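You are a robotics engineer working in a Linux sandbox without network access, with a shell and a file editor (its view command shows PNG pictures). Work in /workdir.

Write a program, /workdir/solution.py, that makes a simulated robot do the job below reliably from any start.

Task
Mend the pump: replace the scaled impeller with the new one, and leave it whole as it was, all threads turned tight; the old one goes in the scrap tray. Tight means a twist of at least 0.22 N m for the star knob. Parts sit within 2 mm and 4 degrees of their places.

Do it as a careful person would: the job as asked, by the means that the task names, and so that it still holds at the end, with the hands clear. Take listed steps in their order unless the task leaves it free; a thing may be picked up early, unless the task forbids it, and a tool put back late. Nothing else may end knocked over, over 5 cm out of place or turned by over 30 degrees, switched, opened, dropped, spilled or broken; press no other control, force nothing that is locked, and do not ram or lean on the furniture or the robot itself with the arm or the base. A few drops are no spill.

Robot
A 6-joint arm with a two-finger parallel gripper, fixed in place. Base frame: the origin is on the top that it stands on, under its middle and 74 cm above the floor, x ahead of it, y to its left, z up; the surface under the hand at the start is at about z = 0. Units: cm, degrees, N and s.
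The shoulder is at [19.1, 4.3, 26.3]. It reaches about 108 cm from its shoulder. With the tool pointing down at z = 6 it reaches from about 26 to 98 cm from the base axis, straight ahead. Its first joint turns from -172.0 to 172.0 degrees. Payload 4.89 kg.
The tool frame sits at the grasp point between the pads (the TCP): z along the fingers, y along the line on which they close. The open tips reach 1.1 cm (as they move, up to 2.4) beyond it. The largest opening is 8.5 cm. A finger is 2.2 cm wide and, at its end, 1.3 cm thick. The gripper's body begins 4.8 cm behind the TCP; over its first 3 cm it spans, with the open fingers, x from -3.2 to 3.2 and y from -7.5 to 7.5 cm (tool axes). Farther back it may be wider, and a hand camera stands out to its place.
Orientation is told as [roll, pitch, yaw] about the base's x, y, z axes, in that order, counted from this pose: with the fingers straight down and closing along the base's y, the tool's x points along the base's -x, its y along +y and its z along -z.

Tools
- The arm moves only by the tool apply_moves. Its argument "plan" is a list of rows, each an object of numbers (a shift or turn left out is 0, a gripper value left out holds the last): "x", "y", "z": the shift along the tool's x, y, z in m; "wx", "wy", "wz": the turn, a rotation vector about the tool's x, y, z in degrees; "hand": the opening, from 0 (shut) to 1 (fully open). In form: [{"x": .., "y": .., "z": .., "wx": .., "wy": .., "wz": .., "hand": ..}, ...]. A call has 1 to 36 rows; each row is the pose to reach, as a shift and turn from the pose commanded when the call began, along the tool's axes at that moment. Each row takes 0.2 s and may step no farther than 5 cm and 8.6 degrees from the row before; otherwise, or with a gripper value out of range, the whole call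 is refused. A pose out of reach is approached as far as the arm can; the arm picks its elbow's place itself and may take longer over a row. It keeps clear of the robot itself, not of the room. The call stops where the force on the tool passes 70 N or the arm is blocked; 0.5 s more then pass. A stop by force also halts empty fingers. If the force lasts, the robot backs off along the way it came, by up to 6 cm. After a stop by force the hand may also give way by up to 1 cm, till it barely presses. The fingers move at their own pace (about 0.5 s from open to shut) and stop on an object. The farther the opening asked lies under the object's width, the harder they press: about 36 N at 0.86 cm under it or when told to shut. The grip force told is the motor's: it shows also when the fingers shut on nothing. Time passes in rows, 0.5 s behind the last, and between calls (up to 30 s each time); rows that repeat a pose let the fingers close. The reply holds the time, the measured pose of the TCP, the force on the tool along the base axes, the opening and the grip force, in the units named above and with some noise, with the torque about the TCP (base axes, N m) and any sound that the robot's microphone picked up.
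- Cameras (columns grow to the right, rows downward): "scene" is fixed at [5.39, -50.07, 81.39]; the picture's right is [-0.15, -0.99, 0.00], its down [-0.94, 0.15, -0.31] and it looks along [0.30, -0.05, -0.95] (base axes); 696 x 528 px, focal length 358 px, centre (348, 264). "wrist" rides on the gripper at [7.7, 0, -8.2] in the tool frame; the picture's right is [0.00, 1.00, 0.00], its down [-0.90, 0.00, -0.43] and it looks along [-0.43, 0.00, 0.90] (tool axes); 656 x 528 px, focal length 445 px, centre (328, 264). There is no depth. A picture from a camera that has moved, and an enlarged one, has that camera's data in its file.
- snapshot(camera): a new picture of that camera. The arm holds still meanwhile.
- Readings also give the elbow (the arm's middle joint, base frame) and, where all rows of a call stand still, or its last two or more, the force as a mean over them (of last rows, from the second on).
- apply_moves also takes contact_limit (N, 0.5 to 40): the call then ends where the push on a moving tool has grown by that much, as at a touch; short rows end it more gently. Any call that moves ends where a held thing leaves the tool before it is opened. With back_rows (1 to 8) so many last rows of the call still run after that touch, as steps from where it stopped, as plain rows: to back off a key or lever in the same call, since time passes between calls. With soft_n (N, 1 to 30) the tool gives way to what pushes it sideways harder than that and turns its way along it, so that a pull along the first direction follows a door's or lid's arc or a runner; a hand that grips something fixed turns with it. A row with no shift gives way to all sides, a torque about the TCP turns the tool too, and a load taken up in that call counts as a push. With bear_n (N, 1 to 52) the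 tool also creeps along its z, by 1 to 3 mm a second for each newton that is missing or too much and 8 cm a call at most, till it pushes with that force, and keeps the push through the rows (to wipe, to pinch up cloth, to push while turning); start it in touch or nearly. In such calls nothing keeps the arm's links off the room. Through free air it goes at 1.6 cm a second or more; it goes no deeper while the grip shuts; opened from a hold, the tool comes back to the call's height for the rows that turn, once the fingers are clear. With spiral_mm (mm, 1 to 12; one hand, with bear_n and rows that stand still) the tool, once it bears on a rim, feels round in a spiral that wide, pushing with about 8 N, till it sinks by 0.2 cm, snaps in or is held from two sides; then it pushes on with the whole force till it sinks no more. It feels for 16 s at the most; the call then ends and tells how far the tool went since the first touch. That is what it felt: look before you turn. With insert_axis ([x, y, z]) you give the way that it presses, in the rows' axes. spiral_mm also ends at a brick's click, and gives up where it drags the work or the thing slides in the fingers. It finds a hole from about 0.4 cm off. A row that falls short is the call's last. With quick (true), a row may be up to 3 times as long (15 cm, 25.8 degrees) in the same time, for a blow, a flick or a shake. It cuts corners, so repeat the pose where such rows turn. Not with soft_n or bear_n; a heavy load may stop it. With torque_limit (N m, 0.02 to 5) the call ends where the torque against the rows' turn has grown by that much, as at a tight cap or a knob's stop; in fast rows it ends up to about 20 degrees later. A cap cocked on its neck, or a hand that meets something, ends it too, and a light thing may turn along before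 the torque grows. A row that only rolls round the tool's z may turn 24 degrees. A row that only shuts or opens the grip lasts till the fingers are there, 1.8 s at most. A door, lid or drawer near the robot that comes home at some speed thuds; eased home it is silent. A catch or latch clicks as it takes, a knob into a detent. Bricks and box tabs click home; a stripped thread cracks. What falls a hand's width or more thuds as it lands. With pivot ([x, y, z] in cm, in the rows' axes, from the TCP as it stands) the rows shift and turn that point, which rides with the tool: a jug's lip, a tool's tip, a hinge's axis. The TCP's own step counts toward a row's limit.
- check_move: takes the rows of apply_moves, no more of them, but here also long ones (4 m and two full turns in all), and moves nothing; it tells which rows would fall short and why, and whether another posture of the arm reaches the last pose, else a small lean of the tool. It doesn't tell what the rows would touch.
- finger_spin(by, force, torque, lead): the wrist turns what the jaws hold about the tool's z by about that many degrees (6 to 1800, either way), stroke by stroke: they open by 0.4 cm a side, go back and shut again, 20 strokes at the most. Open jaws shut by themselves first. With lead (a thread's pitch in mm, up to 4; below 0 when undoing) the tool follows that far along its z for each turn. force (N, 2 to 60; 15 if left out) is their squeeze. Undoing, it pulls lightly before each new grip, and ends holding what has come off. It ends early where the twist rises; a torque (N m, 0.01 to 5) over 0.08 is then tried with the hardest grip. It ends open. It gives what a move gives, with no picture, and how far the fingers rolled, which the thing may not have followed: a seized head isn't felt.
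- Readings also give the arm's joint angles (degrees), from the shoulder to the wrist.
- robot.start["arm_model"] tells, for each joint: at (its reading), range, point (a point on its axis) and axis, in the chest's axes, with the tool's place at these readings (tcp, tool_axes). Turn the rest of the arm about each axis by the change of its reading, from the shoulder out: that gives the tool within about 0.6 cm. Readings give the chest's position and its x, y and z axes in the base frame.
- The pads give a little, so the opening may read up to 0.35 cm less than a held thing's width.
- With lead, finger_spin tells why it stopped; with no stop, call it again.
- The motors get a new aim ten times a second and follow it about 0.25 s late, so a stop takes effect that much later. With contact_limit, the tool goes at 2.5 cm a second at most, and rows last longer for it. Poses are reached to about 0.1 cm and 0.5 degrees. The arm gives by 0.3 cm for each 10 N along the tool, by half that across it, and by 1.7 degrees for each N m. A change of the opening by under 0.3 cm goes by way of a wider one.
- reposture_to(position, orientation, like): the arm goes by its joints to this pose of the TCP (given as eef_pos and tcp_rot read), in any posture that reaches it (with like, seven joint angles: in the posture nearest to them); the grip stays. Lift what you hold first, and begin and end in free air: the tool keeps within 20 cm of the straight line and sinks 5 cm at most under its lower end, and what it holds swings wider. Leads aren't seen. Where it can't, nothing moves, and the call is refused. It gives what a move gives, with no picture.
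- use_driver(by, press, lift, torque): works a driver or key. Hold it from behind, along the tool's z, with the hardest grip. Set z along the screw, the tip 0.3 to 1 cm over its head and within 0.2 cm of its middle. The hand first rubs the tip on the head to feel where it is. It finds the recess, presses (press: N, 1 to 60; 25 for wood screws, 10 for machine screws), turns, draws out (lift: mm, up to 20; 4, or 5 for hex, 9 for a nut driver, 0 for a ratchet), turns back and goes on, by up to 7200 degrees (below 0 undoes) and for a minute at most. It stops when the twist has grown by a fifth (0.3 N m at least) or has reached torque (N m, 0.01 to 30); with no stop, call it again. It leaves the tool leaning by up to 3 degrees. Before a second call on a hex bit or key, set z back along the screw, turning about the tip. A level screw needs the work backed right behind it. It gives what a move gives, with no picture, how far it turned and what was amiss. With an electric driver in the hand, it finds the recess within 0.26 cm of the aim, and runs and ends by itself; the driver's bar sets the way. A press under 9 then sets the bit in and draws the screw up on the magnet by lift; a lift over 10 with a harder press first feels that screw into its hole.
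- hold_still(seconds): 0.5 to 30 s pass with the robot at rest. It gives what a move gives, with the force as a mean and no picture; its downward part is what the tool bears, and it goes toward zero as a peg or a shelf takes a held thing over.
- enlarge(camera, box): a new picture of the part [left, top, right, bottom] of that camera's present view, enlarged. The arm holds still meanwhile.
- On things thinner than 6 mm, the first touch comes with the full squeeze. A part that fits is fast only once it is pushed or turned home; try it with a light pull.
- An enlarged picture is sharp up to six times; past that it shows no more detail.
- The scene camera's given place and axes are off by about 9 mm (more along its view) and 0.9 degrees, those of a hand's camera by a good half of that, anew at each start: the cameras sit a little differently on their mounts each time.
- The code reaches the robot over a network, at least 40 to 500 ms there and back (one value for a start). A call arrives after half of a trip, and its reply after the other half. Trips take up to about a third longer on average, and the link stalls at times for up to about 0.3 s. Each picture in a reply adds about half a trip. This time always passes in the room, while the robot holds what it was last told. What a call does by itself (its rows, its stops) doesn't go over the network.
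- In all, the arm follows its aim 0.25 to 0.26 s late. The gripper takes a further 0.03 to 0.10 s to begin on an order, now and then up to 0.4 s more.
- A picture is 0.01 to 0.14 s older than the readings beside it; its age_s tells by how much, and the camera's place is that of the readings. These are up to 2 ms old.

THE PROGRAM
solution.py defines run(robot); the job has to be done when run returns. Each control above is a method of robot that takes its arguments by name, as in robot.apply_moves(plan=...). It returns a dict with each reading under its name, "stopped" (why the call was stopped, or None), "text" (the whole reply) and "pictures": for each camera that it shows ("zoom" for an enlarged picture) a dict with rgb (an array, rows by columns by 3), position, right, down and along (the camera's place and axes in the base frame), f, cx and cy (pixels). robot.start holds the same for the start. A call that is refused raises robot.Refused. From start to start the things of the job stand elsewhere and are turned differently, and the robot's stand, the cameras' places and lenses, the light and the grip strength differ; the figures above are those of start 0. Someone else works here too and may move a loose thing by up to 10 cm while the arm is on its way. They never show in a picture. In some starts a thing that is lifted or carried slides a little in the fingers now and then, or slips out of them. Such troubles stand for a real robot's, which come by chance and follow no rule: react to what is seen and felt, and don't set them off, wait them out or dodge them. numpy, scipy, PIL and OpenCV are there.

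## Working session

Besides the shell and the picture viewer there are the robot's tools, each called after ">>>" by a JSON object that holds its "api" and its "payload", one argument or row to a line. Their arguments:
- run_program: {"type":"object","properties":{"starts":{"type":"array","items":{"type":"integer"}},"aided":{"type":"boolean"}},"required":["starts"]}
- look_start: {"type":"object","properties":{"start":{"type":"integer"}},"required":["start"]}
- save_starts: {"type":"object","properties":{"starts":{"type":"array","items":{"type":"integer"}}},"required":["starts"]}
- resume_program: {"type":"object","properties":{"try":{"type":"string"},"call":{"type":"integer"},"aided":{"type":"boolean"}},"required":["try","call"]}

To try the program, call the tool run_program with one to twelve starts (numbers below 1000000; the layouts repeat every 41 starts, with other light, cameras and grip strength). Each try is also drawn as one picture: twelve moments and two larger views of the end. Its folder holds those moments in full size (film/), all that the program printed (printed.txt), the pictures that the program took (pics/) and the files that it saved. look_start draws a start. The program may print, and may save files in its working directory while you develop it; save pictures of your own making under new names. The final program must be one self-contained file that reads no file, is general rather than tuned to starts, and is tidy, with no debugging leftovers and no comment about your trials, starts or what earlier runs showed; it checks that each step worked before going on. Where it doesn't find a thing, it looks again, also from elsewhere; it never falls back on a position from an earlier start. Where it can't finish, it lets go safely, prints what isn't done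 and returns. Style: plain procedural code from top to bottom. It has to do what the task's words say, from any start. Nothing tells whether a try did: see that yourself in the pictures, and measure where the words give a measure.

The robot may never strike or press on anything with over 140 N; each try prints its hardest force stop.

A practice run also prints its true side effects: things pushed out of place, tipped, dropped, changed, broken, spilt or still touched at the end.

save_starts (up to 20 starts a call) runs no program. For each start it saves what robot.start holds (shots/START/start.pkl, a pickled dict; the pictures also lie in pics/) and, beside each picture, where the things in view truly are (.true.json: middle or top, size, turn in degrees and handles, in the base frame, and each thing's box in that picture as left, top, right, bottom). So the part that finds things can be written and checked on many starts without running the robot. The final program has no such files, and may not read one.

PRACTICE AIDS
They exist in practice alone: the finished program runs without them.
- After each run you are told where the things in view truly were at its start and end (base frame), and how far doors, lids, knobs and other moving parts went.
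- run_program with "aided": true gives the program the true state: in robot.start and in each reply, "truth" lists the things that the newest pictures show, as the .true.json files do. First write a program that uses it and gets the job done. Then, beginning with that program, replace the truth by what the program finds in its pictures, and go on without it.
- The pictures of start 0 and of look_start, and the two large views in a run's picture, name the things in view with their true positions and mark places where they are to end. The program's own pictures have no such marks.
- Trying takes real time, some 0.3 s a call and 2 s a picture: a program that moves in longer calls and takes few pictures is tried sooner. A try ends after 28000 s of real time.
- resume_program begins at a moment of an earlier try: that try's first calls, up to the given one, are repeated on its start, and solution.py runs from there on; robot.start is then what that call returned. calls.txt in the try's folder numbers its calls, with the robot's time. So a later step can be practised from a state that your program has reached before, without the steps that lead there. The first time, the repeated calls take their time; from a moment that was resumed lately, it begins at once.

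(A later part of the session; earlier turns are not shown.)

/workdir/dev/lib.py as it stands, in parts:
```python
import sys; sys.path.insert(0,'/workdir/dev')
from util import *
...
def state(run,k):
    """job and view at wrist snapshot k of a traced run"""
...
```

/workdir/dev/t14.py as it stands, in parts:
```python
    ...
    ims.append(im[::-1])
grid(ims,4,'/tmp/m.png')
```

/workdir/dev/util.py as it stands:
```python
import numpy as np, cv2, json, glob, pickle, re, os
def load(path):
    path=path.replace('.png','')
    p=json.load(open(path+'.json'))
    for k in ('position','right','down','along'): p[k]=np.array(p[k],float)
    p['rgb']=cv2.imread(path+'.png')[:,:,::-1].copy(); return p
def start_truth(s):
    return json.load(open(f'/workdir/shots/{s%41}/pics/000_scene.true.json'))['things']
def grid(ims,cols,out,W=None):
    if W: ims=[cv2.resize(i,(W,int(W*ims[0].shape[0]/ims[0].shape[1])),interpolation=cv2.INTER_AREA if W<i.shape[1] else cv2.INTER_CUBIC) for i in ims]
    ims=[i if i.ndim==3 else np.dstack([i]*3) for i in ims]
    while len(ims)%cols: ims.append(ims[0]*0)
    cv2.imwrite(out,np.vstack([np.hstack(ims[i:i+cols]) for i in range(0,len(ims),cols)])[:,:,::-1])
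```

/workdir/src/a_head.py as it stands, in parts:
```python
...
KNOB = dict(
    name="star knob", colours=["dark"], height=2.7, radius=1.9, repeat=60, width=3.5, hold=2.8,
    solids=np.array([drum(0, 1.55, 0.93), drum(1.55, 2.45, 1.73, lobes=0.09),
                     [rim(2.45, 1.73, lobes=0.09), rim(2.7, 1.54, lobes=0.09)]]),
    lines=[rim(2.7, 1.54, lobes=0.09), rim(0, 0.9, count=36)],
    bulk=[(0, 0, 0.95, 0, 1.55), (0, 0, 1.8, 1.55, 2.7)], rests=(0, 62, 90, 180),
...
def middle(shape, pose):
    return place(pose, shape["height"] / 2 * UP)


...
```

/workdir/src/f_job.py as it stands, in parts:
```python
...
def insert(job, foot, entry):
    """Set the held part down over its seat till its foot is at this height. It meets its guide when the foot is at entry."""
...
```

```bash
cd /workdir && dev/E 017 | grep -v "stood up\|reach"; sed -n 563,640p runs/018_start50/log.txt | sed -e 's/^ *//; s/, / /g' | grep -v "^#.*apply\|snaps" | cut -c1-200 | head -40
```

```text
== 017_start0
== 017_start31
120: #60 apply 20 {'contact_limit': 4.0} t460 [75.67, 1.77, 5.91] [-0.8, 0.8, 120.3] F [0.1, 0.5, 0.1] Tz 0.03 w 3.
128: #62 apply 20  t465 [87.67, 10.72, 40.58] [-0.1, -0.1, 119.8] F [0.0, 0.5, -1.4] Tz 0.0 w 3.47 j7 -121.8 the fo
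== 017_start50
70: #36 apply 20 {'contact_limit': 4.0} t262 [69.86, -4.48, 8.05] [-1.2, 1.2, 119.7] F [0.3, -0.9, 0.7] Tz -0.01 w
== 017_start54
== 017_start55
== 017_start7
== 017_start70
== 017_start74
INJECT star knob row 13 of 15
TRUE star knob [86.7 1.9] y-106.0 t58 z-0.7
!insert RuntimeError('the star knob has slipped out of the fingers')
!screw_on RuntimeError('the star knob has slipped out of the fingers')
>screw_on star knob
>find star knob
<sightings 10 [[0.72 (47.68 10.92 2.76 y-176.5 t180.0@-86)] [0.72 (46.22 11.25 1.87 y41.6 t89.9@1)] [0.62 (46.74 9.86 0.91 y65.6 t62.6@44)]]
<sightings 12 [[0.76 (51.56 14.89 1.77 y-71.0 t87.6@-91)] [0.69 (50.42 15.06 0.95 y-55.8 t62.9@-57)] [0.67 (46.76 12.30 12.84 y132.1 t89.3@107)]]
<spot star knob 5 -> True q0.00 pose=(51.56 14.89 1.77 y-71.0 t87.6@-91)
<find star knob -> None q0.00 pose=(51.56 14.89 1.77 y-71.0 t87.6@-91)
>pick_up star knob
>take star knob
<choose_grasp star knob -> G(51.52 12.85 3.25 y88.9 t2.4@89) w3.6 s90 
<sightings 0 []
<spot star knob 14 -> False q0.00 pose=(51.56 14.89 1.77 y-71.0 t87.6@-91)
>find star knob
<sightings 16 [[0.65 (50.91 21.60 11.74 y175.3 t54.3@148)] [0.65 (49.28 18.69 14.10 y130.1 t168.8@43)] [0.64 (48.85 11.91 14.86 y148.4 t103.7@147)]]
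<sightings 5 [[0.79 (48.44 12.37 13.21 y115.1 t93.6@92)] [0.57 (47.76 12.48 10.77 y99.9 t68.0@85)] [0.57 (47.61 13.97 13.61 y-46.4 t176.6@159)]]
<spot star knob 5 -> True q0.00 pose=(48.44 12.37 13.21 y115.1 t93.6@92)
<find star knob -> None q0.00 pose=(48.44 12.37 13.21 y115.1 t93.6@92)
<choose_grasp star knob -> G(48.34 14.55 14.47 y-87.6 t3.6@92) w3.6 s90 
<sightings 4 [[0.70 (48.62 10.97 1.86 y-73.5 t89.9@-114)] [0.67 (48.64 7.91 1.00 y116.3 t62.2@116)] [0.59 (47.73 9.12 0.17 y0.2 t0.0@-98)]]
<spot star knob 14 -> True q0.00 pose=(48.62 10.97 1.86 y-73.5 t89.9@-114)
<choose_grasp star knob -> G(47.93 9.38 3.22 y66.5 t15.1@66) w3.6 s105 
<sightings 3 [[0.56 (46.66 10.62 13.12 y44.4 t89.8@57)] [0.51 (45.19 13.24 1.77 y80.0 t90.3@40)] [0.51 (45.19 13.68 0.93 y49.5 t63.3@30)]]
<spot star knob 14 -> True q0.00 pose=(46.66 10.62 13.12 y44.4 t89.8@57)
<choose_grasp star knob -> G(48.17 12.97 14.35 y-122.8 t29.8@57) w3.6 s60 
<sightings 4 [[0.63 (42.07 5.97 0.83 y-1.4 t60.1@1)] [0.62 (43.25 5.94 0.03 y4.9 t0.0@96)] [0.61 (42.31 4.11 1.75 y75.7 t90.2@55)]]
<spot star knob 14 -> True q0.00 pose=(42.07 5.97 0.83 y-1.4 t60.1@1)
<choose_grasp star knob -> G(44.63 6.38 3.00 y-20.8 t36.2@26) w3.6 s-30 
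<choose_grasp star knob -> G(44.63 6.38 3.00 y-20.8 t36.2@26) w3.6 s-30 
!take RuntimeError('the star knob could not be picked up')
!pick_up RuntimeError('the star knob could not be picked up')
!screw_on RuntimeError('the star knob could not be picked up')
>screw_on star knob
>pick_up star knob
>take star knob
<choose_grasp star knob -> G(44.63 6.38 3.00 y-20.8 t36.2@26) w3.6 s-30 
<choose_grasp star knob -> G(44.63 6.38 3.00 y159.2 t36.2@26) w3.6 s30 
```

```bash
cd /workdir && sed -n 137,330p runs/018_start31/log.txt | sed -e 's/^ *//; s/, / /g' | grep -v "^#.*apply" | cut -c1-170 | head -90
```

```text
!unscrew RuntimeError('the star knob has slipped out of the fingers')
>unscrew star knob
>find star knob
#64 snaps wrist w21
<sightings 4 [[0.82 (27.74 44.28 2.74 y-114.4 t180.0@123)] [0.60 (27.75 44.05 -0.01 y1.5 t0.0@14)] [0.57 (26.96 45.38 1.80 y-14.7 t89.0@-55)]]
#67 snaps wrist w22
<sightings 3 [[0.80 (27.79 44.22 2.66 y172.8 t180.0@-123)] [0.52 (27.04 45.93 1.83 y-58.4 t91.2@-59)] [0.51 (27.75 44.75 0.02 y1.7 t0.0@-76)]]
<spot star knob 5 -> True q0.00 pose=(27.79 44.22 2.66 y172.8 t180.0@-123)
<find star knob -> None q0.00 pose=(27.79 44.22 2.66 y172.8 t180.0@-123)
>put_aside star knob
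>take star knob
<choose_grasp star knob -> G(27.08 44.60 3.91 y-28.4 t35.0@152) w1.9 s145 
#70 snaps wrist w23
<spot star knob 14 -> True q0.90 pose=(27.97 44.13 2.66 y13.9 t180.0@-22)
#72 snaps wrist w24
<refit star knob -> True q0.81 pose=(27.93 44.12 2.67 y81.7 t180.0@-19)
#74 snaps wrist w25
<refit star knob -> True q0.83 pose=(27.92 44.16 2.73 y146.4 t180.0@14)
<take_hold star knob 1.85 -> None 
TRUE star knob [27.8 44.2] y62.0 t180 z2.4
#78 snaps wrist w26
<check_grip -> True q0.72 grasp=(-0.28 0.01 -1.41 y91.4 t147.5@-179) part=(27.74 44.31 5.08 y60.4 t177.3@-29)
<draw_up -> None 
<take -> None 
>park
<parking_place cover -> [77.03 30.6 0.0] 
<parking_place star knob -> [22.03 40.6 0.0] 
TRUE star knob [22.1 40.6] y135.0 t90 z19.6
<carry_over [22.03 40.6 0.0] -> (22.97 41.57 1.99 y136.4 t92.5@-134) 
#81 snaps wrist w27
<is_bare [22.03 40.6 0.0] 3.00 -> True 
TRUE star knob [22.0 40.6] y135.0 t90 z8.9
TRUE star knob [22.0 40.6] y135.0 t90 z0.0
TRUE star knob [22.0 40.5] y135.0 t90 z0.0
#86 snaps wrist w28
<spot star knob 8 -> True q0.86 pose=(22.86 41.42 1.94 y135.0 t91.4@-135)
<set_down (22.97 41.57 1.99 y136.4 t92.5@-134) -> True 
<park -> None 
>take star knob
<choose_grasp star knob -> G(20.86 39.42 3.09 y45.1 t31.4@-135) w3.6 s60 
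TRUE rubber gasket [-23.0 33.5] y180.0 t0 z1.7 ; gasket rest [-23.0 33.5] y180.0 t0 z0.0
<choose_grasp star knob -> G(21.36 39.91 3.29 y45.1 t1.4@-135) w3.6 s90 
#92 snaps wrist w29
<spot star knob 14 -> True q0.87 pose=(23.04 41.58 1.84 y135.3 t90.1@-135)
#94 snaps wrist w30
<refit star knob -> True q0.90 pose=(23.03 41.56 1.88 y136.4 t90.2@-135)
#96 snaps wrist w31
<refit star knob -> True q0.81 pose=(23.01 41.57 1.90 y135.2 t90.3@-135)
<take_hold star knob 3.60 -> None 
TRUE star knob [22.1 40.6] y135.0 t90 z2.5
#100 snaps wrist w32
<check_grip -> True q0.86 grasp=(2.03 -0.00 -1.47 y90.0 t89.7@-180) part=(23.03 41.53 4.35 y135.5 t90.3@-135)
<draw_up -> None 
<take -> None 
>park
<parking_place cover -> [77.03 30.6 0.0] 
<parking_place star knob -> [22.03 40.6 0.0] 
TRUE star knob [22.1 40.6] y150.0 t34 z17.5
<carry_over [22.03 40.6 0.0] -> (22.41 41.27 0.53 y150.0 t34.7@-120) 
#102 snaps wrist w33
<is_bare [22.03 40.6 0.0] 3.00 -> True 
TRUE star knob [22.1 40.7] y150.0 t34 z8.5
TRUE star knob [22.1 40.7] y150.0 t34 z-0.6
TRUE star knob [21.8 40.3] y150.0 t53 z-0.8
#107 snaps wrist w34
<sightings 2 [[0.60 (16.56 49.04 1.92 y-69.7 t93.6@-90)] [0.57 (22.38 41.16 0.86 y-101.0 t55.4@-123)]]
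<spot star knob 8 -> True q0.35 pose=(16.56 49.04 1.92 y-69.7 t93.6@-90)
<set_down (22.41 41.27 0.53 y150.0 t34.7@-120) -> True 
<park -> None 
>take star knob
<choose_grasp star knob -> G(16.57 46.50 3.12 y90.3 t18.6@-90) w3.6 s75 
#110 snaps wrist w35
<sightings 0 []
<spot star knob 14 -> False q0.14 pose=(16.56 49.04 1.92 y-69.7 t93.6@-90)
>find star knob
#113 snaps wrist w36
<sightings 3 [[0.61 (22.98 39.41 0.92 y-171.3 t61.8@148)] [0.53 (20.05 40.70 1.79 y23.4 t89.9@-16)] [0.50 (21.67 39.86 2.80 y-9.0 t180.0@-20)]]
#115 snaps wrist w37
<sightings 3 [[0.58 (21.77 40.20 2.86 y84.0 t180.0@-152)] [0.52 (21.60 39.81 0.09 y31.8 t0.0@-38)] [0.51 (23.12 40.39 0.97 y-121.0 t62.2@-162)]]
<spot star knob 5 -> True q0.14 pose=(21.77 40.20 2.86 y84.0 t180.0@-152)
<find star knob -> None q0.14 pose=(21.77 40.20 2.86 y84.0 t180.0@-152)
<choose_grasp star knob -> G(20.97 40.17 4.11 y2.2 t35.0@-178) w1.9 s145 
#118 snaps wrist w38
<sightings 0 []
<spot star knob 14 -> False q0.37 pose=(21.77 40.20 2.86 y84.0 t180.0@-152)
>find star knob
#121 snaps wrist w39
<sightings 9 [[0.79 (50.35 25.62 14.07 y4.3 t150.3@-176)] [0.79 (50.35 25.62 14.07 y4.3 t150.3@-176)] [0.75 (48.75 26.52 12.92 y81.1 t100.5@84)]]
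#123 snaps wrist w40
<sightings 15 [[0.76 (57.48 23.92 2.80 y68.6 t180.0@35)] [0.65 (56.86 23.79 0.11 y54.3 t0.0@30)] [0.62 (50.71 23.24 14.16 y102.8 t88.0@81)]]
```

```bash
cd /workdir && cat > dev/show.py <<'E'
import sys; sys.path.insert(0,'/workdir/dev')
from lib import *
ims=[]
for a in sys.argv[2:]:
    run,ks=a.split(':')
    for k in ks.split(','):
        job,view=state(run,int(k)); im=view['picture']['rgb'].copy(); cv2.putText(im,f'{run[4:]} w{k}',(5,20),0,0.7,(255,255,0),2); ims.append(im)
grid(ims,int(sys.argv[1]),'/tmp/m.png',W=min(656,1920//int(sys.argv[1])))
E
grep -n "snaps" runs/018_start50/log.txt | awk -F: '$1>563' | head -8 | tr '\n' ' '; python dev/show.py 4 018_start31:34,35,36,37,38,39 018_start50:72,73,74,75,76,77
```

```text
572:      #252 snaps wrist w80 575:      #254 snaps wrist w81 584:        #257 snaps wrist w82 590:          #260 snaps wrist w83 593:          #262 snaps wrist w84 601:        #266 snaps wrist w85 609:        #271 snaps wrist w86 617:        #276 snaps wrist w87 
```

View /tmp/m.png

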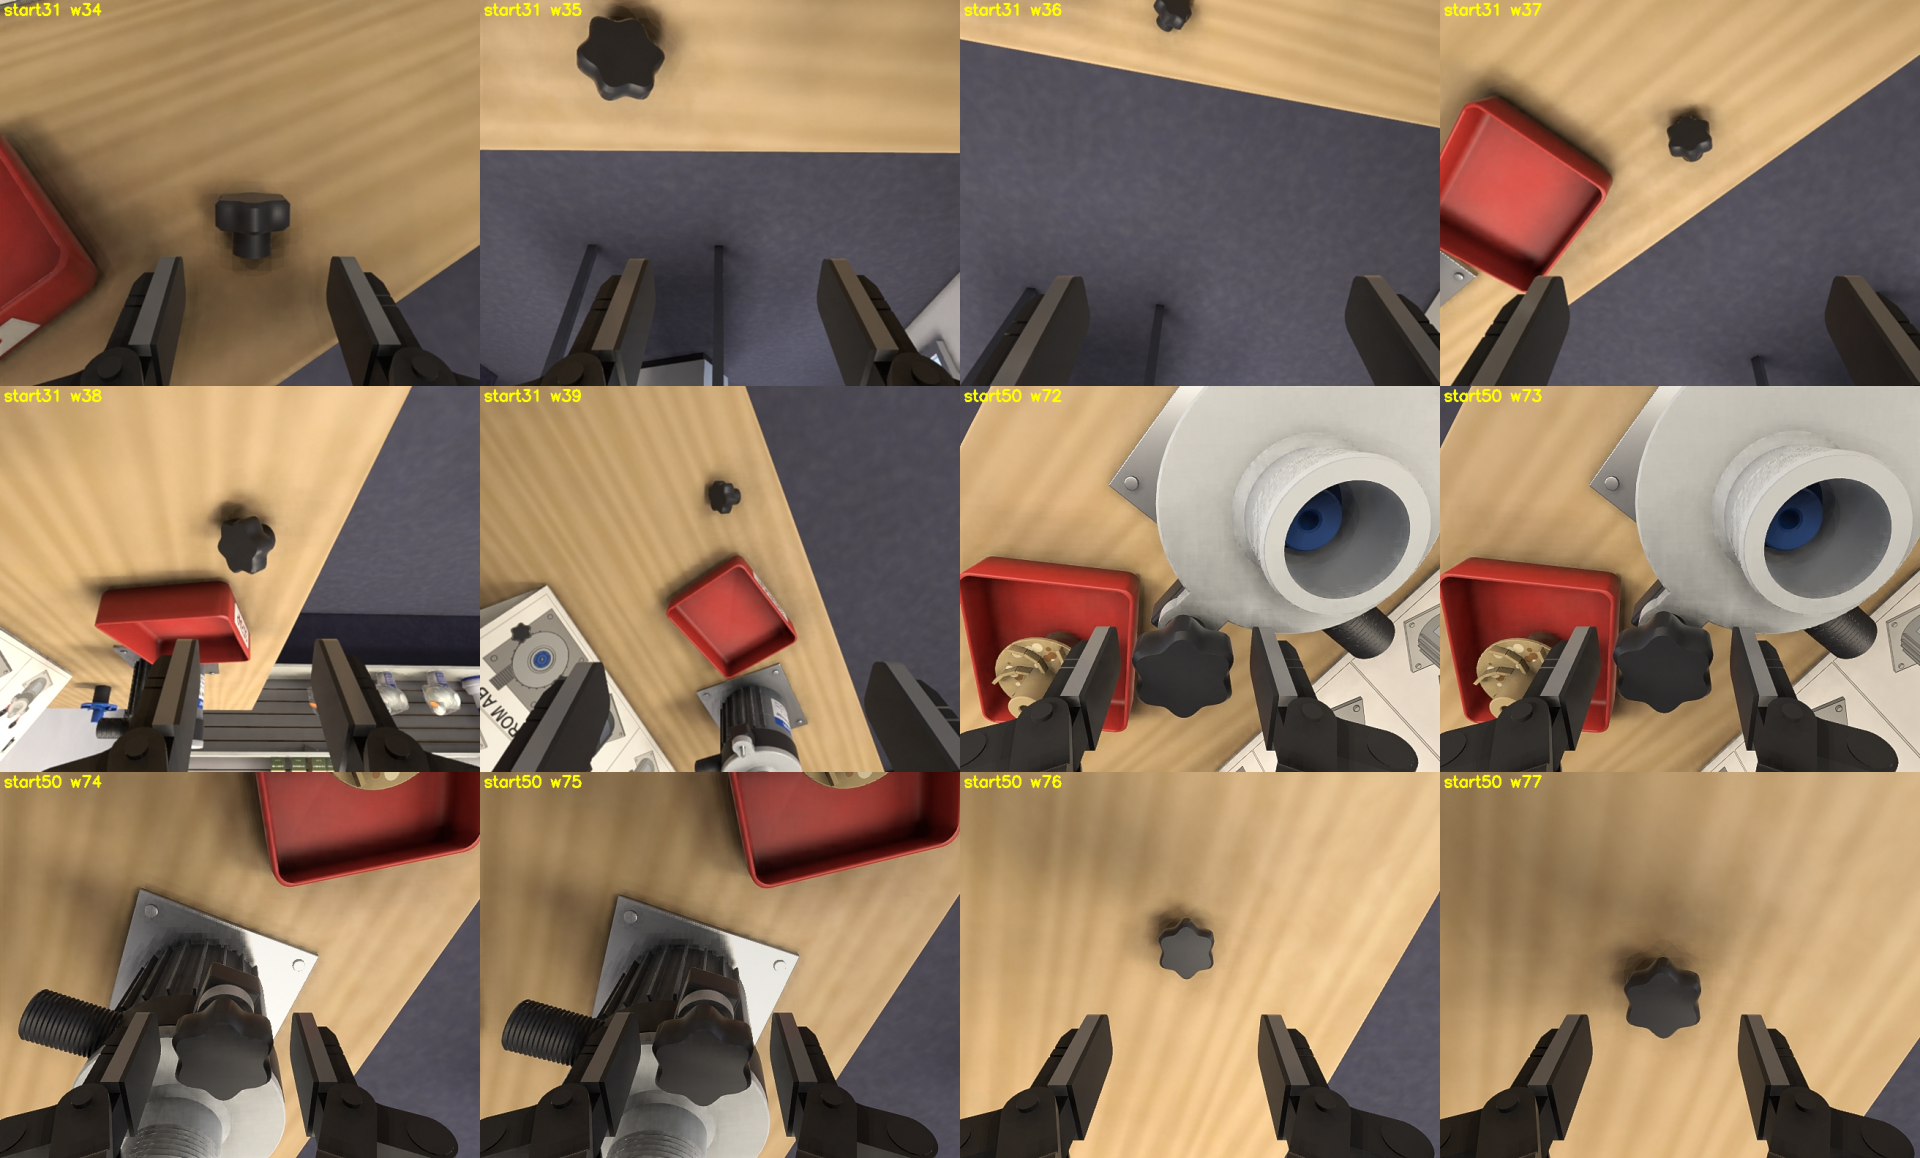

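```bash
cd /workdir && nproc && cat > dev/cases.py <<'E'
# collect (run,k,thing index,true centre,tilt,visible) for snapshots where the hand is empty
import sys; sys.path.insert(0,'/workdir/dev')
from lib import *
NAMES={'star knob':'star knob','pump cover':'cover','new impeller':'new impeller','scaled impeller':'scaled impeller'}
cases=[]
for run in sorted(sum([glob.glob('/workdir/runs/%s*'%r) for r in sys.argv[1:]],[])):
    run=os.path.basename(run); last={}
    for k in range(7,len(glob.glob(f'/workdir/runs/{run}/st/*'))+1):
        d=pickle.load(gzip.open(f'/workdir/runs/{run}/st/{k}.pkl'))
        things=d['knobs']+[d['cover'],d['old'],d['new']]
        if d['held'] is not None: continue
        for i,t in enumerate(things):
            tr=[x for x in d['truth'] or [] if NAMES.get(x['name'])==t.shape['name'] and 'centre' in x]
            if i<2:
                o=things[1-i]; tr=[x for x in tr if np.linalg.norm(middle(KNOB,o.pose)-x['centre'])>2 or o.lost]
            odd=tr and tr[0]['tilt']>10
            if t.lost or odd: cases.append((run,k,i,tr[0] if tr else None))
pickle.dump(cases,open('/tmp/cases.pkl','wb'))
import collections
print(collections.Counter((c[2],c[3] and int(round(c[3]['tilt'],-1))) for c in cases))
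E
python dev/cases.py 018 016
```

```text
2
Counter({(4, 60): 62, (3, 60): 59, (0, 60): 46, (1, 90): 36, (4, 0): 26, (1, 180): 23, (0, 180): 15, (1, 50): 15, (4, 130): 10, (1, 60): 10, (0, 0): 10, (3, 0): 10, (0, 50): 9, (2, 0): 8, (1, 0): 4, (0, 90): 4})
```

```bash
cd /workdir; ls; ls src dev; wc -l src/*; cat dev/build.sh
```

```text
dev
pics
runs
shots
solution.py
src
src_v1
start0
dev:
E
L
a.png
b.png
base.py
build.sh
cal12.npy
cases.py
ed.py
geo.py
lib.py
m0.png
m12.png
m18.png
m24.png
m30.png
m36.png
m6.png
mont.py
show.py
showlog.py
stats.py
t1.py
t10.py
t11.py
t12.py
t13.py
t14.py
t2.py
t3.py
t4.py
t5.py
t6.py
t7.py
t8.py
t9.py
trace.py
util.py
vis0.py
x1.py
x2.py
x3.py
x4.py
x5.py

src:
a_head.py
b_vision.py
c_motion.py
d_finding.py
e_handling.py
f_job.py
  200 src/a_head.py
  277 src/b_vision.py
  202 src/c_motion.py
  230 src/d_finding.py
  187 src/e_handling.py
  241 src/f_job.py
 1337 total
#!/bin/bash
cd /workdir
if [ "$1" = final ]; then cat src/*.py > solution.py; else cat src/*.py $1 dev/trace.py > solution.py; fi
python -m pyflakes solution.py 2>/dev/null || python -c "import ast;ast.parse(open('/workdir/solution.py').read())"
```

```bash
cd /workdir; cat src/a_head.py src/b_*.py
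```

```text
"""Mend the spa pump: take it apart, swap the impeller, and build it up again.

Lengths are in cm and angles in degrees. A pose is a pair (position, rotation matrix).
The hand's frame lies at the TCP and is level with the base frame when the fingers point down:
they close along its y, and the camera stands out towards its -x.
"""
from contextlib import suppress
from types import SimpleNamespace

import cv2
import numpy as np
from scipy.ndimage import distance_transform_edt
from scipy.optimize import least_squares
from scipy.spatial.transform import Rotation

UP = np.array([0.0, 0.0, 1.0])
LEVEL = np.eye(3)


# ---------------------------------------------------------------- geometry

def turn(vector):
    return Rotation.from_rotvec(vector, degrees=True).as_matrix()


def turn_of(rotation):
    return Rotation.from_matrix(rotation).as_rotvec(degrees=True)


def yawed(angle):
    return turn([0, 0, angle])


def yaw_of(rotation):
    """How far a frame is turned about the vertical, apart from its lean."""
    return np.degrees(np.arctan2(rotation[1, 0] - rotation[0, 1], rotation[0, 0] + rotation[1, 1]))


def tilt_of(rotation):
    return np.degrees(np.arccos(np.clip(rotation[2, 2], -1, 1)))


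def angle_between(first, second):
    return np.linalg.norm(turn_of(first.T @ second))


def unit(vector):
    return vector / max(np.linalg.norm(vector), 1e-9)


def wrap(angle, period=360):
    return (angle + period / 2) % period - period / 2


def ramp(values, low, high):
    return np.clip((values - low) / (high - low), 0, 1).astype(np.float32)


def at_height(point, z):
    return np.array([point[0], point[1], z], float)


def apart(a, b):
    """Level distance between points."""
    return np.linalg.norm(np.asarray(a)[..., :2] - np.asarray(b)[..., :2], axis=-1)


def place(pose, points):
    return np.asarray(points, float) @ pose[1].T + pose[0]


def compose(first, second):
    return place(first, second[0]), first[1] @ second[1]


def inverse(pose):
    return -pose[0] @ pose[1], pose[1].T


def raised(pose, height):
    return pose[0] + height * UP, pose[1]


def backed(pose, distance):
    """A pose drawn back along its own z."""
    return place(pose, distance * UP), pose[1]


def box_corners(xs, ys, zs):
    return np.array([[x, y, z] for x in xs for y in ys for z in zs], float)


# ---------------------------------------------------------------- the things

def rim(z, radius, x=0.0, lobes=0.0, count=72):
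    angle = np.arange(count) * 2 * np.pi / count
    radius = radius * (1 + lobes * np.cos(6 * angle))
    return np.c_[x + radius * np.sin(angle), radius * np.cos(angle), np.full(count, z)]


def drum(low, high, radius, x=0.0, lobes=0.0):
    return [rim(low, radius, x, lobes), rim(high, radius, x, lobes)]


def oblong(z, length, width):
    ring = rim(z, 1.0)
    ring[:, :2] *= [length / 2, width / 2] / np.linalg.norm(ring[:, :2], 40, axis=1, keepdims=True)
    return ring


# Each shape stands on z = 0.
#   solids: pairs of rims that make up its outline; lines: rims that show on its top or its foot;
#   bulk: upright cylinders (x, y, radius, low, high) that it fills; repeat: the turn after which it looks the same;
#   rests: the tilts at which it can lie; hold: the height of the TCP when it is taken straight from above;
#   grips: where else it can be taken (height, width, and the slants of the hand against its axis).
KNOB = dict(
    name="star knob", colours=["dark"], height=2.7, radius=1.9, repeat=60, width=3.5, hold=2.8,
    solids=np.array([drum(0, 1.55, 0.93), drum(1.55, 2.45, 1.73, lobes=0.09),
                     [rim(2.45, 1.73, lobes=0.09), rim(2.7, 1.54, lobes=0.09)]]),
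    lines=[rim(2.7, 1.54, lobes=0.09), rim(0, 0.9, count=36)],
    bulk=[(0, 0, 0.95, 0, 1.55), (0, 0, 1.8, 1.55, 2.7)], rests=(0, 62, 90, 180),
    grips=[(2.1, 3.6, (-30, -15, 15, 30, 45, 60, 75, 90, 105)), (-0.1, 1.85, (135, 145, 180))])
COVER = dict(
    name="cover", colours=["grey"], height=5.0, radius=7.8, repeat=180, width=4.45, hold=4.6,
    solids=np.array([drum(0, 0.7, 4.0), drum(0.7, 1.3, 5.3), drum(1.3, 4.85, 2.25)]
                    + [drum(0.7, 1.4, radius, side * x) for side in (-1, 1) for radius, x in ((0.9, 5.5), (1.2, 6.6))]),
    lines=[rim(5.0, 1.6), rim(5.0, 2.1), rim(1.4, 0.38, 6.6, count=24), rim(1.4, 0.38, -6.6, count=24)],
    bulk=[(0, 0, 5.3, 0, 1.3), (0, 0, 2.25, 1.3, 5), (-6.6, 0, 1.3, 0.7, 1.4), (6.6, 0, 1.3, 0.7, 1.4)], rests=(0,),
    grips=[(3.9, 4.45, (-30, -15, 15, 30))])
IMPELLER = dict(
    name="new impeller", colours=["blue", "dark"], height=7.0, radius=3.5, repeat=0, width=2.2, hold=7.4,
    solids=np.array([drum(0, 3.8, 1.5), drum(3.85, 4.0, 3.47), drum(4.0, 6.9, 1.1)]),
    lines=[rim(7.0, 1.02), rim(7.0, 0.39, count=24), rim(0, 1.45)],
    bulk=[(0, 0, 1.5, 0, 3.8), (0, 0, 3.5, 3.8, 4.7), (0, 0, 1.1, 4.7, 7)], rests=(0, 62, 130),
    grips=[(6.5, 2.2, (-30, -15, 15, 30, 45, 60, 75)), (1.5, 3.0, (85, 100, 115, 130, 145, 160, 180))])
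SCALED = dict(IMPELLER, name="scaled impeller", colours=["tan", "dark"])
TRAY = dict(
    name="scrap tray", colours=["red"], height=3.5, radius=8.5, repeat=180,
    solids=np.array([[oblong(0, 12.8, 10.8), oblong(0.5, 13.8, 11.8)], [oblong(0.5, 13.8, 11.8), oblong(3.3, 13.8, 11.8)]]),
    lines=[], bulk=[(x, y, 0.4, 0, 3.5) for x, y, _ in oblong(0, 13.4, 11.4)[::2]], rests=(0,))
BARE_COVER = dict(COVER, solids=COVER["solids"][1:3], lines=COVER["lines"][:2])
TRAY_FLOOR, TRAY_INSIDE = 0.4, (6.7, 5.7)

# The leaflet leans back on its stand, with the wall behind it. Its frame lies in the middle of its lower edge.
LEAFLET_WIDTH = 42
LEAFLET_BULK = [(x, y, 1.5, 0, min(26.5, 2 * y)) for x in np.arange(-21, 22, 3.0) for y in np.arange(1.5, 19, 2.5)]
WALL_BULK = [(0, 534, 500, 0, 200)]

# The robot's own stand, and the pole of the scene camera on it.
STAND_BULK = [(1.5, -5.5, 21, 0, 10), (-9, -17, 4, 0, 200)]

# The pump: the height of each part's foot when it is in place, its studs, and the bulk of its body.
IMPELLER_SEAT, COVER_SEAT, KNOB_SEAT = 5.9, 10.6, 12.0
STUD_X, STUD_TOP, PUMP_DECK, PUMP_TOP, PUMP_RADIUS = 6.6, 13.0, 11.3, 15.6, 9.5
THREAD_START, PITCH, TIGHT = 12.6, 1.0, 0.35
PUMP_BULK = ([(0, 0, 5.3, 0, 9.6)] + [(x, y, 0.6, 9.6, PUMP_DECK) for x, y, _ in rim(0, 4.7, count=24)]
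             + [(x, 0, radius, 9.5, top) for x in (-STUD_X, STUD_X) for radius, top in ((1.6, PUMP_DECK), (0.3, STUD_TOP))]
             + [(0, y, 1.3, 9, PUMP_DECK) for y in (-7.8, -6, 6, 7.8)])

# The hand: the tool's axes and the camera in the hand's frame, and how far it may lean.
TOOL_AXES = np.diag([-1.0, 1.0, -1.0])
CAMERA_AT = np.array([-7.7, 0.0, 8.3])
CAMERA_AXES = np.array([[0, 1, 0], [0.9026, 0, 0.4305], [0.4305, 0, -0.9026]])
WIDEST, MOST_LEAN, APPROACH = 8.5, 55, 10

# The arm: its reach from the shoulder to the forearm's end, and the room that its links need.
# The wrist: its steps from there sideways, ahead and down to the TCP, and how far it may turn.
ARM_LENGTH, ARM_RADIUS = 81.0, 7.0
WRIST_OFFSET, WRIST_LENGTH, HAND_LENGTH, WRIST_RANGE = 13.3, 10.0, 24.2, 160

# The share of an outline that has to lie on edges for a thing to count as seen, and for there to be no doubt.
PUMP_MATCH, PART_MATCH, SURE_MATCH = 0.45, 0.5, 0.7


def tip_reach(opening):
    """How far the finger tips reach beyond the TCP at this opening."""
    return np.sqrt(5.7 ** 2 - (opening / 2 - 0.63) ** 2) - 3.3


def middle(shape, pose):
    return place(pose, shape["height"] / 2 * UP)


def lowest(shape, pose):
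    return place(pose, shape["solids"])[..., 2].min()


def resting(shape, rotation, point):
    """The pose in which a shape, so turned, has its middle over a point and its lowest part at that point's height."""
    pose = (np.zeros(3), rotation)
    return point - at_height(middle(shape, pose), lowest(shape, pose)), rotation


def distance_to(bulk, pose, points):
    """How far each point lies outside a bulk; below 0 inside it."""
    x, y, radius, low, high = np.array(bulk).T
    local = place(inverse(pose), points)[..., None]
    beside = np.hypot(local[..., 0, :] - x, local[..., 1, :] - y) - radius
    beyond = np.maximum(low - local[..., 2, :], local[..., 2, :] - high)
    return np.where(np.minimum(beside, beyond) > 0, np.hypot(beside, beyond), np.maximum(beside, beyond)).min(-1)


# ---------------------------------------------------------------- pictures

def colour_maps(rgb):
    """How much each pixel looks like each material. The wooden top serves as the colour reference."""
    logs = np.log(cv2.GaussianBlur(rgb.astype(np.float32), (0, 0), 0.8) + 6)
    warm, yellow, light = logs[..., 0] - logs[..., 1], logs[..., 1] - logs[..., 2], logs[..., 1]
    wood = (warm > 0.04) & (warm < 0.34) & (yellow > 0.22) & (yellow < 0.48) & (light > 4.3)
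    if wood.mean() > 0.02:
        warm = warm - np.median(warm[wood]) + 0.17
        yellow = yellow - np.median(yellow[wood]) + 0.30
    light = light - (np.median(light[wood]) if wood.mean() > 0.02 else 5.0)
    neutral = ramp(warm + yellow, 0.36, 0.22) * ramp(warm + yellow, -0.3, -0.15)
    woody = ramp(abs(warm - 0.18), 0.14, 0.09) * ramp(yellow, 0.15, 0.22)
    black = ramp(light, -1.1, -1.5) * ramp(warm, 0.5, 0.3) * ramp(warm + yellow, -0.5, -0.3)
    return dict(wood=woody * ramp(light, -1.0, -0.7),
                tan=ramp(warm, 0.4, 0.3) * ramp(yellow, 0.12, 0.22) * ramp(light, -0.1, -0.35),
                grey=neutral * ramp(light, -0.65, -0.3),
                dark=np.maximum(neutral * ramp(light, -0.03, -0.28), black),
                blue=ramp(warm + yellow, -0.25, -0.45) * ramp(warm, -0.03, -0.1),
                red=ramp(warm, 0.42, 0.6))


def camera_of(picture, mount):
    """The camera's place and axes, corrected by a shift and a turn in its own frame."""
    u, _, v = np.linalg.svd(np.array([picture["right"], picture["down"], picture["along"]], float))
    axes = u @ v
    return dict(origin=np.asarray(picture["position"], float) + mount[:3] @ axes, axes=turn(mount[3:]) @ axes,
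                f=picture["f"], centre=np.array([picture["cx"], picture["cy"]]) - 0.5)


def project(camera, points):
    local = (points - camera["origin"]) @ camera["axes"].T
    return camera["centre"] + camera["f"] * local[..., :2] / np.maximum(local[..., 2:], 0.5)


def hide(view, points):
    """Leave out of a view what lies behind these points."""
    pixels = np.clip(project(view, points.reshape(-1, 3)), -4000, 4000)
    cv2.fillConvexPoly(view["clear"], cv2.convexHull(pixels.round().astype(np.int32)), 0)


def view_of(picture, mount=np.zeros(6), opening=None):
    """A picture made ready for measuring. With an opening it is the hand's, and the fingers are left out."""
    rgb = np.asarray(picture["rgb"])
    view = dict(camera_of(picture, mount), **colour_maps(rgb), picture=picture,
                smooth=cv2.GaussianBlur(rgb.astype(np.float32), (0, 0), 0.6), clear=np.zeros(rgb.shape[:2], np.float32))
    view["clear"][3:-3, 3:-3] = 1
    if opening is not None:
        given = camera_of(picture, np.zeros(6))
        rotation = given["axes"].T @ CAMERA_AXES
        view["hand"] = (given["origin"] - rotation @ CAMERA_AT, rotation)
        tip, inner = -tip_reach(opening), opening / 2
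        for side in (-1, 1):
            finger = box_corners((-1.15, 1.15), side * np.array([inner - 0.08, inner + 1.4]), (tip - 0.1, tip + 5.0))
            link = box_corners((-1.5, 1.5), side * np.array([inner + 0.2, inner + 3.9]), (tip + 4.1, 4.5))
            hide(view, place(view["hand"], finger))
            hide(view, place(view["hand"], link))
    return view


def sample(image, pixels):
    """Values of an image at (column, row) positions; 0 outside of it."""
    flat = np.asarray(pixels, np.float32).reshape(len(pixels), -1, 2)
    values = cv2.remap(image, flat[..., 0], flat[..., 1], cv2.INTER_LINEAR, borderMode=cv2.BORDER_CONSTANT)
    return values.reshape(pixels.shape[:-1] + image.shape[2:])


def silhouette(flat_solids, size):
    """The area that solids cover, given their rims in pixels."""
    mask = np.zeros(size, np.uint8)
    for low, high in np.round(np.clip(flat_solids, -4000, 4000) * 16).astype(np.int32):
        for cap in (low, high):
            cv2.fillPoly(mask, [cap], 1, shift=4)
        for quad in np.stack([low, np.roll(low, 3, 0), np.roll(high, 3, 0), high], 1)[::3]:
            cv2.fillConvexPoly(mask, quad, 1, shift=4)
    return mask.astype(np.float32)


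# ---------------------------------------------------------------- fine fit on edges

def outline(view, shape, pose):
    """Points of the shape (in its own frame) that show as edges, with their normals in the picture."""
    mask = silhouette(project(view, place(pose, shape["solids"])), view["clear"].shape)
    eye = place(inverse(pose), view["origin"])
    points, tangents = [], []
    for low, high in shape["solids"]:
        along = np.roll(low, -1, 0) - np.roll(low, 1, 0)
        facing = (np.cross(high - low, along) * (eye - low)).sum(1) > 0
        for ring, cap_facing in ((low, eye[2] < low[0, 2]), (high, eye[2] > high[0, 2])):
            points.append(ring[facing != cap_facing])
            tangents.append(along[facing != cap_facing])
        for i in np.flatnonzero(facing != np.roll(facing, 1)):
            shares = np.linspace(0, 1, int((high[0, 2] - low[0, 2]) / 0.2) + 2)[1:-1, None]
            points.append(low[i] + shares * (high[i] - low[i]))
            tangents.append(np.tile(high[i] - low[i], (len(shares), 1)))
    contour = sum(map(len, points))
    for ring in shape["lines"]:
        if (eye[2] - ring[0, 2]) * (1 if ring[0, 2] else -1) > 0.3 * np.linalg.norm(eye - ring.mean(0)):
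            points.append(ring)
            tangents.append(np.roll(ring, -1, 0) - np.roll(ring, 1, 0))
    points, tangents = np.vstack(points), np.vstack(tangents)
    pixels = project(view, place(pose, points))
    along = project(view, place(pose, points + 0.01 * tangents)) - pixels
    normals = np.c_[-along[:, 1], along[:, 0]] / np.maximum(np.linalg.norm(along, axis=1, keepdims=True), 1e-9)
    covered = np.minimum(sample(mask, pixels + 2 * normals), sample(mask, pixels - 2 * normals)) > 0.5
    keep = (~covered | (np.arange(len(points)) >= contour)) & (sample(view["clear"], pixels) > 0.9)
    return points[keep], normals[keep]


def edges_near(view, pixels, normals, reach):
    """The best edge within reach pixels along each normal, and whether there is one."""
    steps = np.arange(-reach - 1.0, reach + 1.1, 0.5)
    across = pixels[:, None] + steps[:, None] * normals[:, None]
    along = np.c_[normals[:, 1], -normals[:, 0]][:, None]
    profile = sum(sample(view["smooth"], across + k * along) for k in (-1, 0, 1)) / 3
    slope = np.linalg.norm(profile[:, 2:] - profile[:, :-2], axis=2) / np.sqrt(profile[:, 1:-1].mean(2) + 20)
    before, here, after = slope[:, :-2], slope[:, 1:-1], slope[:, 2:]
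    strength = (here >= before) * (here > after) * here * (sample(view["clear"], across[:, 2:-2]) > 0.9)
    best = (np.sqrt(strength) * np.exp(-0.5 * (steps[2:-2] / reach) ** 2)).argmax(1)
    a, b, c, found = (values[np.arange(len(pixels)), best] for values in (before, here, after, strength))
    offset = steps[2:-2][best] + np.clip(0.25 * (a - c) / np.minimum(a - 2 * b + c, -1e-6), -0.5, 0.5)
    return pixels + offset[:, None] * normals, found > 0.35


def nudged(pose, shape, change):
    """A pose after a shift and a turn about the shape's upper middle."""
    pivot = place(pose, [0, 0, 0.7 * shape["height"]])
    rotation = turn(change[3:])
    return pivot + change[:3] + rotation @ (pose[0] - pivot), rotation @ pose[1]


def fit(view, shape, pose, freedom, reaches=(10, 7, 5, 3, 2, 2)):
    """Refine a pose on the picture's edges; freedom tells how far it may be off along and about each base axis.

    Gives the share of the outline that lies on edges, and the pose."""
    change, stiffness, quality = np.zeros(6), np.asarray(freedom, float) ** -2, 0.0
    for reach in reaches:
        points, normals = outline(view, shape, nudged(pose, shape, change))
        if len(points) < 25:
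            return 0.0, pose

        def pixels(values):
            return project(view, place(nudged(pose, shape, values), points))

        targets, found = edges_near(view, pixels(change), normals, reach)
        here = pixels(change)
        slopes = np.array([((pixels(change + step) - here) * normals).sum(1) for step in 0.01 * np.eye(6)]).T / 0.01
        for scale in (reach / 2, reach / 3, reach / 4):
            misses = ((targets - pixels(change)) * normals).sum(1)
            weighted = slopes.T * found / (1 + (misses / scale) ** 2) / (2 + reach)
            change += np.linalg.solve(weighted @ slopes + np.diag(stiffness), weighted @ misses - stiffness * change)
        quality = np.mean(found & (abs(((targets - pixels(change)) * normals).sum(1)) < 1.0))
    return quality, nudged(pose, shape, change)


def best_of(results):
    """The best of several (quality, pose)."""
    return max(results, key=lambda result: result[0], default=(0.0, None))


def fit_resting(view, shape, pose, slack=1.0, lift=0.2, tip=0.1):
    """Fit a shape that may be off by slack sideways, by lift in height and by tip in tilt. A knob may have any spin."""
    freedom = (slack, slack, lift, tip, tip, 20 if shape["repeat"] or tilt_of(pose[1]) > 10 else 0.1)
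    return best_of(fit(view, shape, (pose[0], pose[1] @ yawed(spin)), freedom)
                   for spin in ((0, 20, 40) if shape["repeat"] == 60 else (0,)))


def has_its_colour(view, shape, pose):
    """Whether enough of the shape's visible area has its colours."""
    area = silhouette(project(view, place(pose, shape["solids"])), view["clear"].shape) * view["clear"]
    shares = [(area * view[colour]).sum() / max(area.sum(), 1) for colour in shape["colours"]]
    return shares[0] > 0.22 and sum(shares) > 0.45


# ---------------------------------------------------------------- coarse search on a level grid

def level_grid(centre, radius, cell):
    steps = np.arange(-round(radius / cell), round(radius / cell) + 1) * cell
    x, y = np.meshgrid(centre[0] + steps, centre[1] + steps)
    return np.dstack([x, y, np.zeros_like(x)])


def plan_of(view, colour, grid, z):
    """A colour map laid flat on the level z, where the picture shows that level at all, and z."""
    pixels = project(view, grid + z * UP)
    seen = sample(view["clear"], pixels)
    return sample(colour, pixels) * seen, seen, z


def match(view, plan, solids, centre, cell):
    """For each cell of a plan: how well solids, shifted there from the centre, fill that colour and stand out."""
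    rays = solids - view["origin"]
    flat = (view["origin"] + rays * (plan[2] - view["origin"][2]) / rays[..., 2:] - centre)[..., :2] / cell
    band = max(1, round(0.8 / cell))
    half = int(min(np.abs(flat).max(), 20 / cell)) + band + 2
    inside = silhouette(flat + half, (2 * half + 1, 2 * half + 1))
    around = cv2.dilate(inside, cv2.getStructuringElement(cv2.MORPH_ELLIPSE, (2 * band + 1,) * 2)) - inside
    means = []
    for kernel in (inside, around):
        colour, seen = (cv2.filter2D(layer, -1, kernel / max(kernel.sum(), 1), borderType=cv2.BORDER_CONSTANT)
                        for layer in plan[:2])
        means.append(colour / np.maximum(seen, 0.7))
    return means[0] - 0.7 * means[1]


def peaks(scores, rotations, grid, z, count, spacing):
    """The best (score, pose) that lie well apart, from one map of scores for each rotation."""
    score, found = scores.max(0), []
    for _ in range(count):
        row, column = np.unravel_index(score.argmax(), score.shape)
        found.append((score[row, column], (at_height(grid[row, column], z), rotations[scores[:, row, column].argmax()])))
        score[apart(grid, grid[row, column]) < spacing] = -9
    return found


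def search_pump(view, centre, radius, cell, count=1):
    """Likely poses of the cover on the whole pump: grey between two dark knobs, with wood around."""
    grid = level_grid(centre, radius + 14, cell)
    grey, dark = plan_of(view, view["grey"], grid, 12.5), plan_of(view, view["dark"], grid, 14.2)
    wood, seen = (cv2.blur(layer, (round(24 / cell),) * 2) for layer in plan_of(view, view["wood"], grid, 6.0)[:2])
    rotations, scores = [yawed(yaw) for yaw in range(0, 180, 6)], []
    for rotation in rotations:
        pose = (at_height(centre, COVER_SEAT), rotation)
        cover = match(view, grey, place(pose, COVER["solids"]), pose[0], cell)
        knobs = [match(view, dark, place(pose, [drum(2.9, 4.1, 1.7, x)]), pose[0], cell) for x in (-STUD_X, STUD_X)]
        scores.append(np.minimum.reduce([cover + 0.1] + knobs) + (cover + sum(knobs)) / 3)
    scores = np.array(scores) * ramp(wood / np.maximum(seen, 0.3), 0.1, 0.35) * (apart(grid, centre) <= radius)
    return peaks(scores, rotations, grid, COVER_SEAT, count, 10)


def search_leaflet(views, grid):
    """The (score, pose) of the leaflet's lower edge: paper behind it, and wood before it and at both its ends."""
    contrast, seen = np.sum([plan_of(view, view["grey"] - view["wood"], grid, 0)[:2] for view in views], axis=0)
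    rotations, scores = [yawed(yaw) for yaw in range(0, 360, 3)], []
    for rotation in rotations:
        along, behind, _ = np.moveaxis(level_grid((0, 0), LEAFLET_WIDTH / 2 + 5, 1.0) @ rotation, 2, 0)
        sheet = (abs(along) < LEAFLET_WIDTH / 2) & (abs(behind - 1.5) < 1.5)
        border = (abs(along) < LEAFLET_WIDTH / 2 + 4) & (abs(behind) < 3) & ~sheet
        scores.append(cv2.filter2D(contrast / np.maximum(seen, 1), -1, sheet / sheet.sum() - border / border.sum()))
    return peaks(np.array(scores) / 2, rotations, grid, 0, 1, 1)[0]


def search_lying(view, shape, colour, tilt, centre, radius, count=1):
    """Likely poses of a shape that rests at this tilt near the centre, at the centre's height."""
    cell = max(0.2, shape["radius"] / 20, radius / 100)
    grid = level_grid(centre, radius + 2 * shape["radius"], cell)
    plan = plan_of(view, colour, grid, centre[2] + 0.55 * shape["height"])
    yaws = range(0, 360, 15) if 0 < tilt < 180 else range(0, 180, 6) if shape["repeat"] == 180 else [0]
    rotations = [yawed(yaw) @ turn([0, tilt, 0]) for yaw in yaws]
    scores = np.array([match(view, plan, place(resting(shape, rotation, centre), shape["solids"]), centre, cell)
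                       for rotation in rotations]) * (apart(grid, centre) <= radius)
    return [resting(shape, rotation, point)
            for score, (point, rotation) in peaks(scores, rotations, grid, centre[2], count, shape["radius"]) if score > 0.25]


def search_shape(view, shape, centre, radius, tilts, lift):
    """The (quality, pose) of all that looks like this shape near the centre, resting within about lift of its height."""
    own, found = view[shape["colours"][0]], []
    whole = (own + np.maximum.reduce([view[colour] for colour in shape["colours"]])) / 2
    for patch in search_lying(view, shape, own, 0, centre, radius, 4):
        for tilt in tilts:
            for guess in search_lying(view, shape, whole, tilt, patch[0], 3):
                quality, pose = fit_resting(view, shape, guess, 1, lift, 15 * lift if lift > 0.5 or 0 < tilt < 180 else 0.1)
                if abs(lowest(shape, pose) - centre[2]) < 3.5 * lift and has_its_colour(view, shape, pose):
                    found.append((quality, pose))
    return found


def pump_marks(view, pose):
    """The quality and the top's middle of the cover and of each knob, near a pose of the whole pump."""
    fits = [fit(view, BARE_COVER, pose, (1, 1, 0.7, 0.1, 0.1, 0.1))]
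    fits += [fit_resting(view, KNOB, (place((fits[0][1][0], pose[1]), [x, 0, KNOB_SEAT - COVER_SEAT]), LEVEL), 1, 0.3)
             for x in (-STUD_X, STUD_X)]
    return ([quality for quality, _ in fits],
            np.array([place(found, shape["height"] * UP) for (_, found), shape in zip(fits, (COVER, KNOB, KNOB))]))
```

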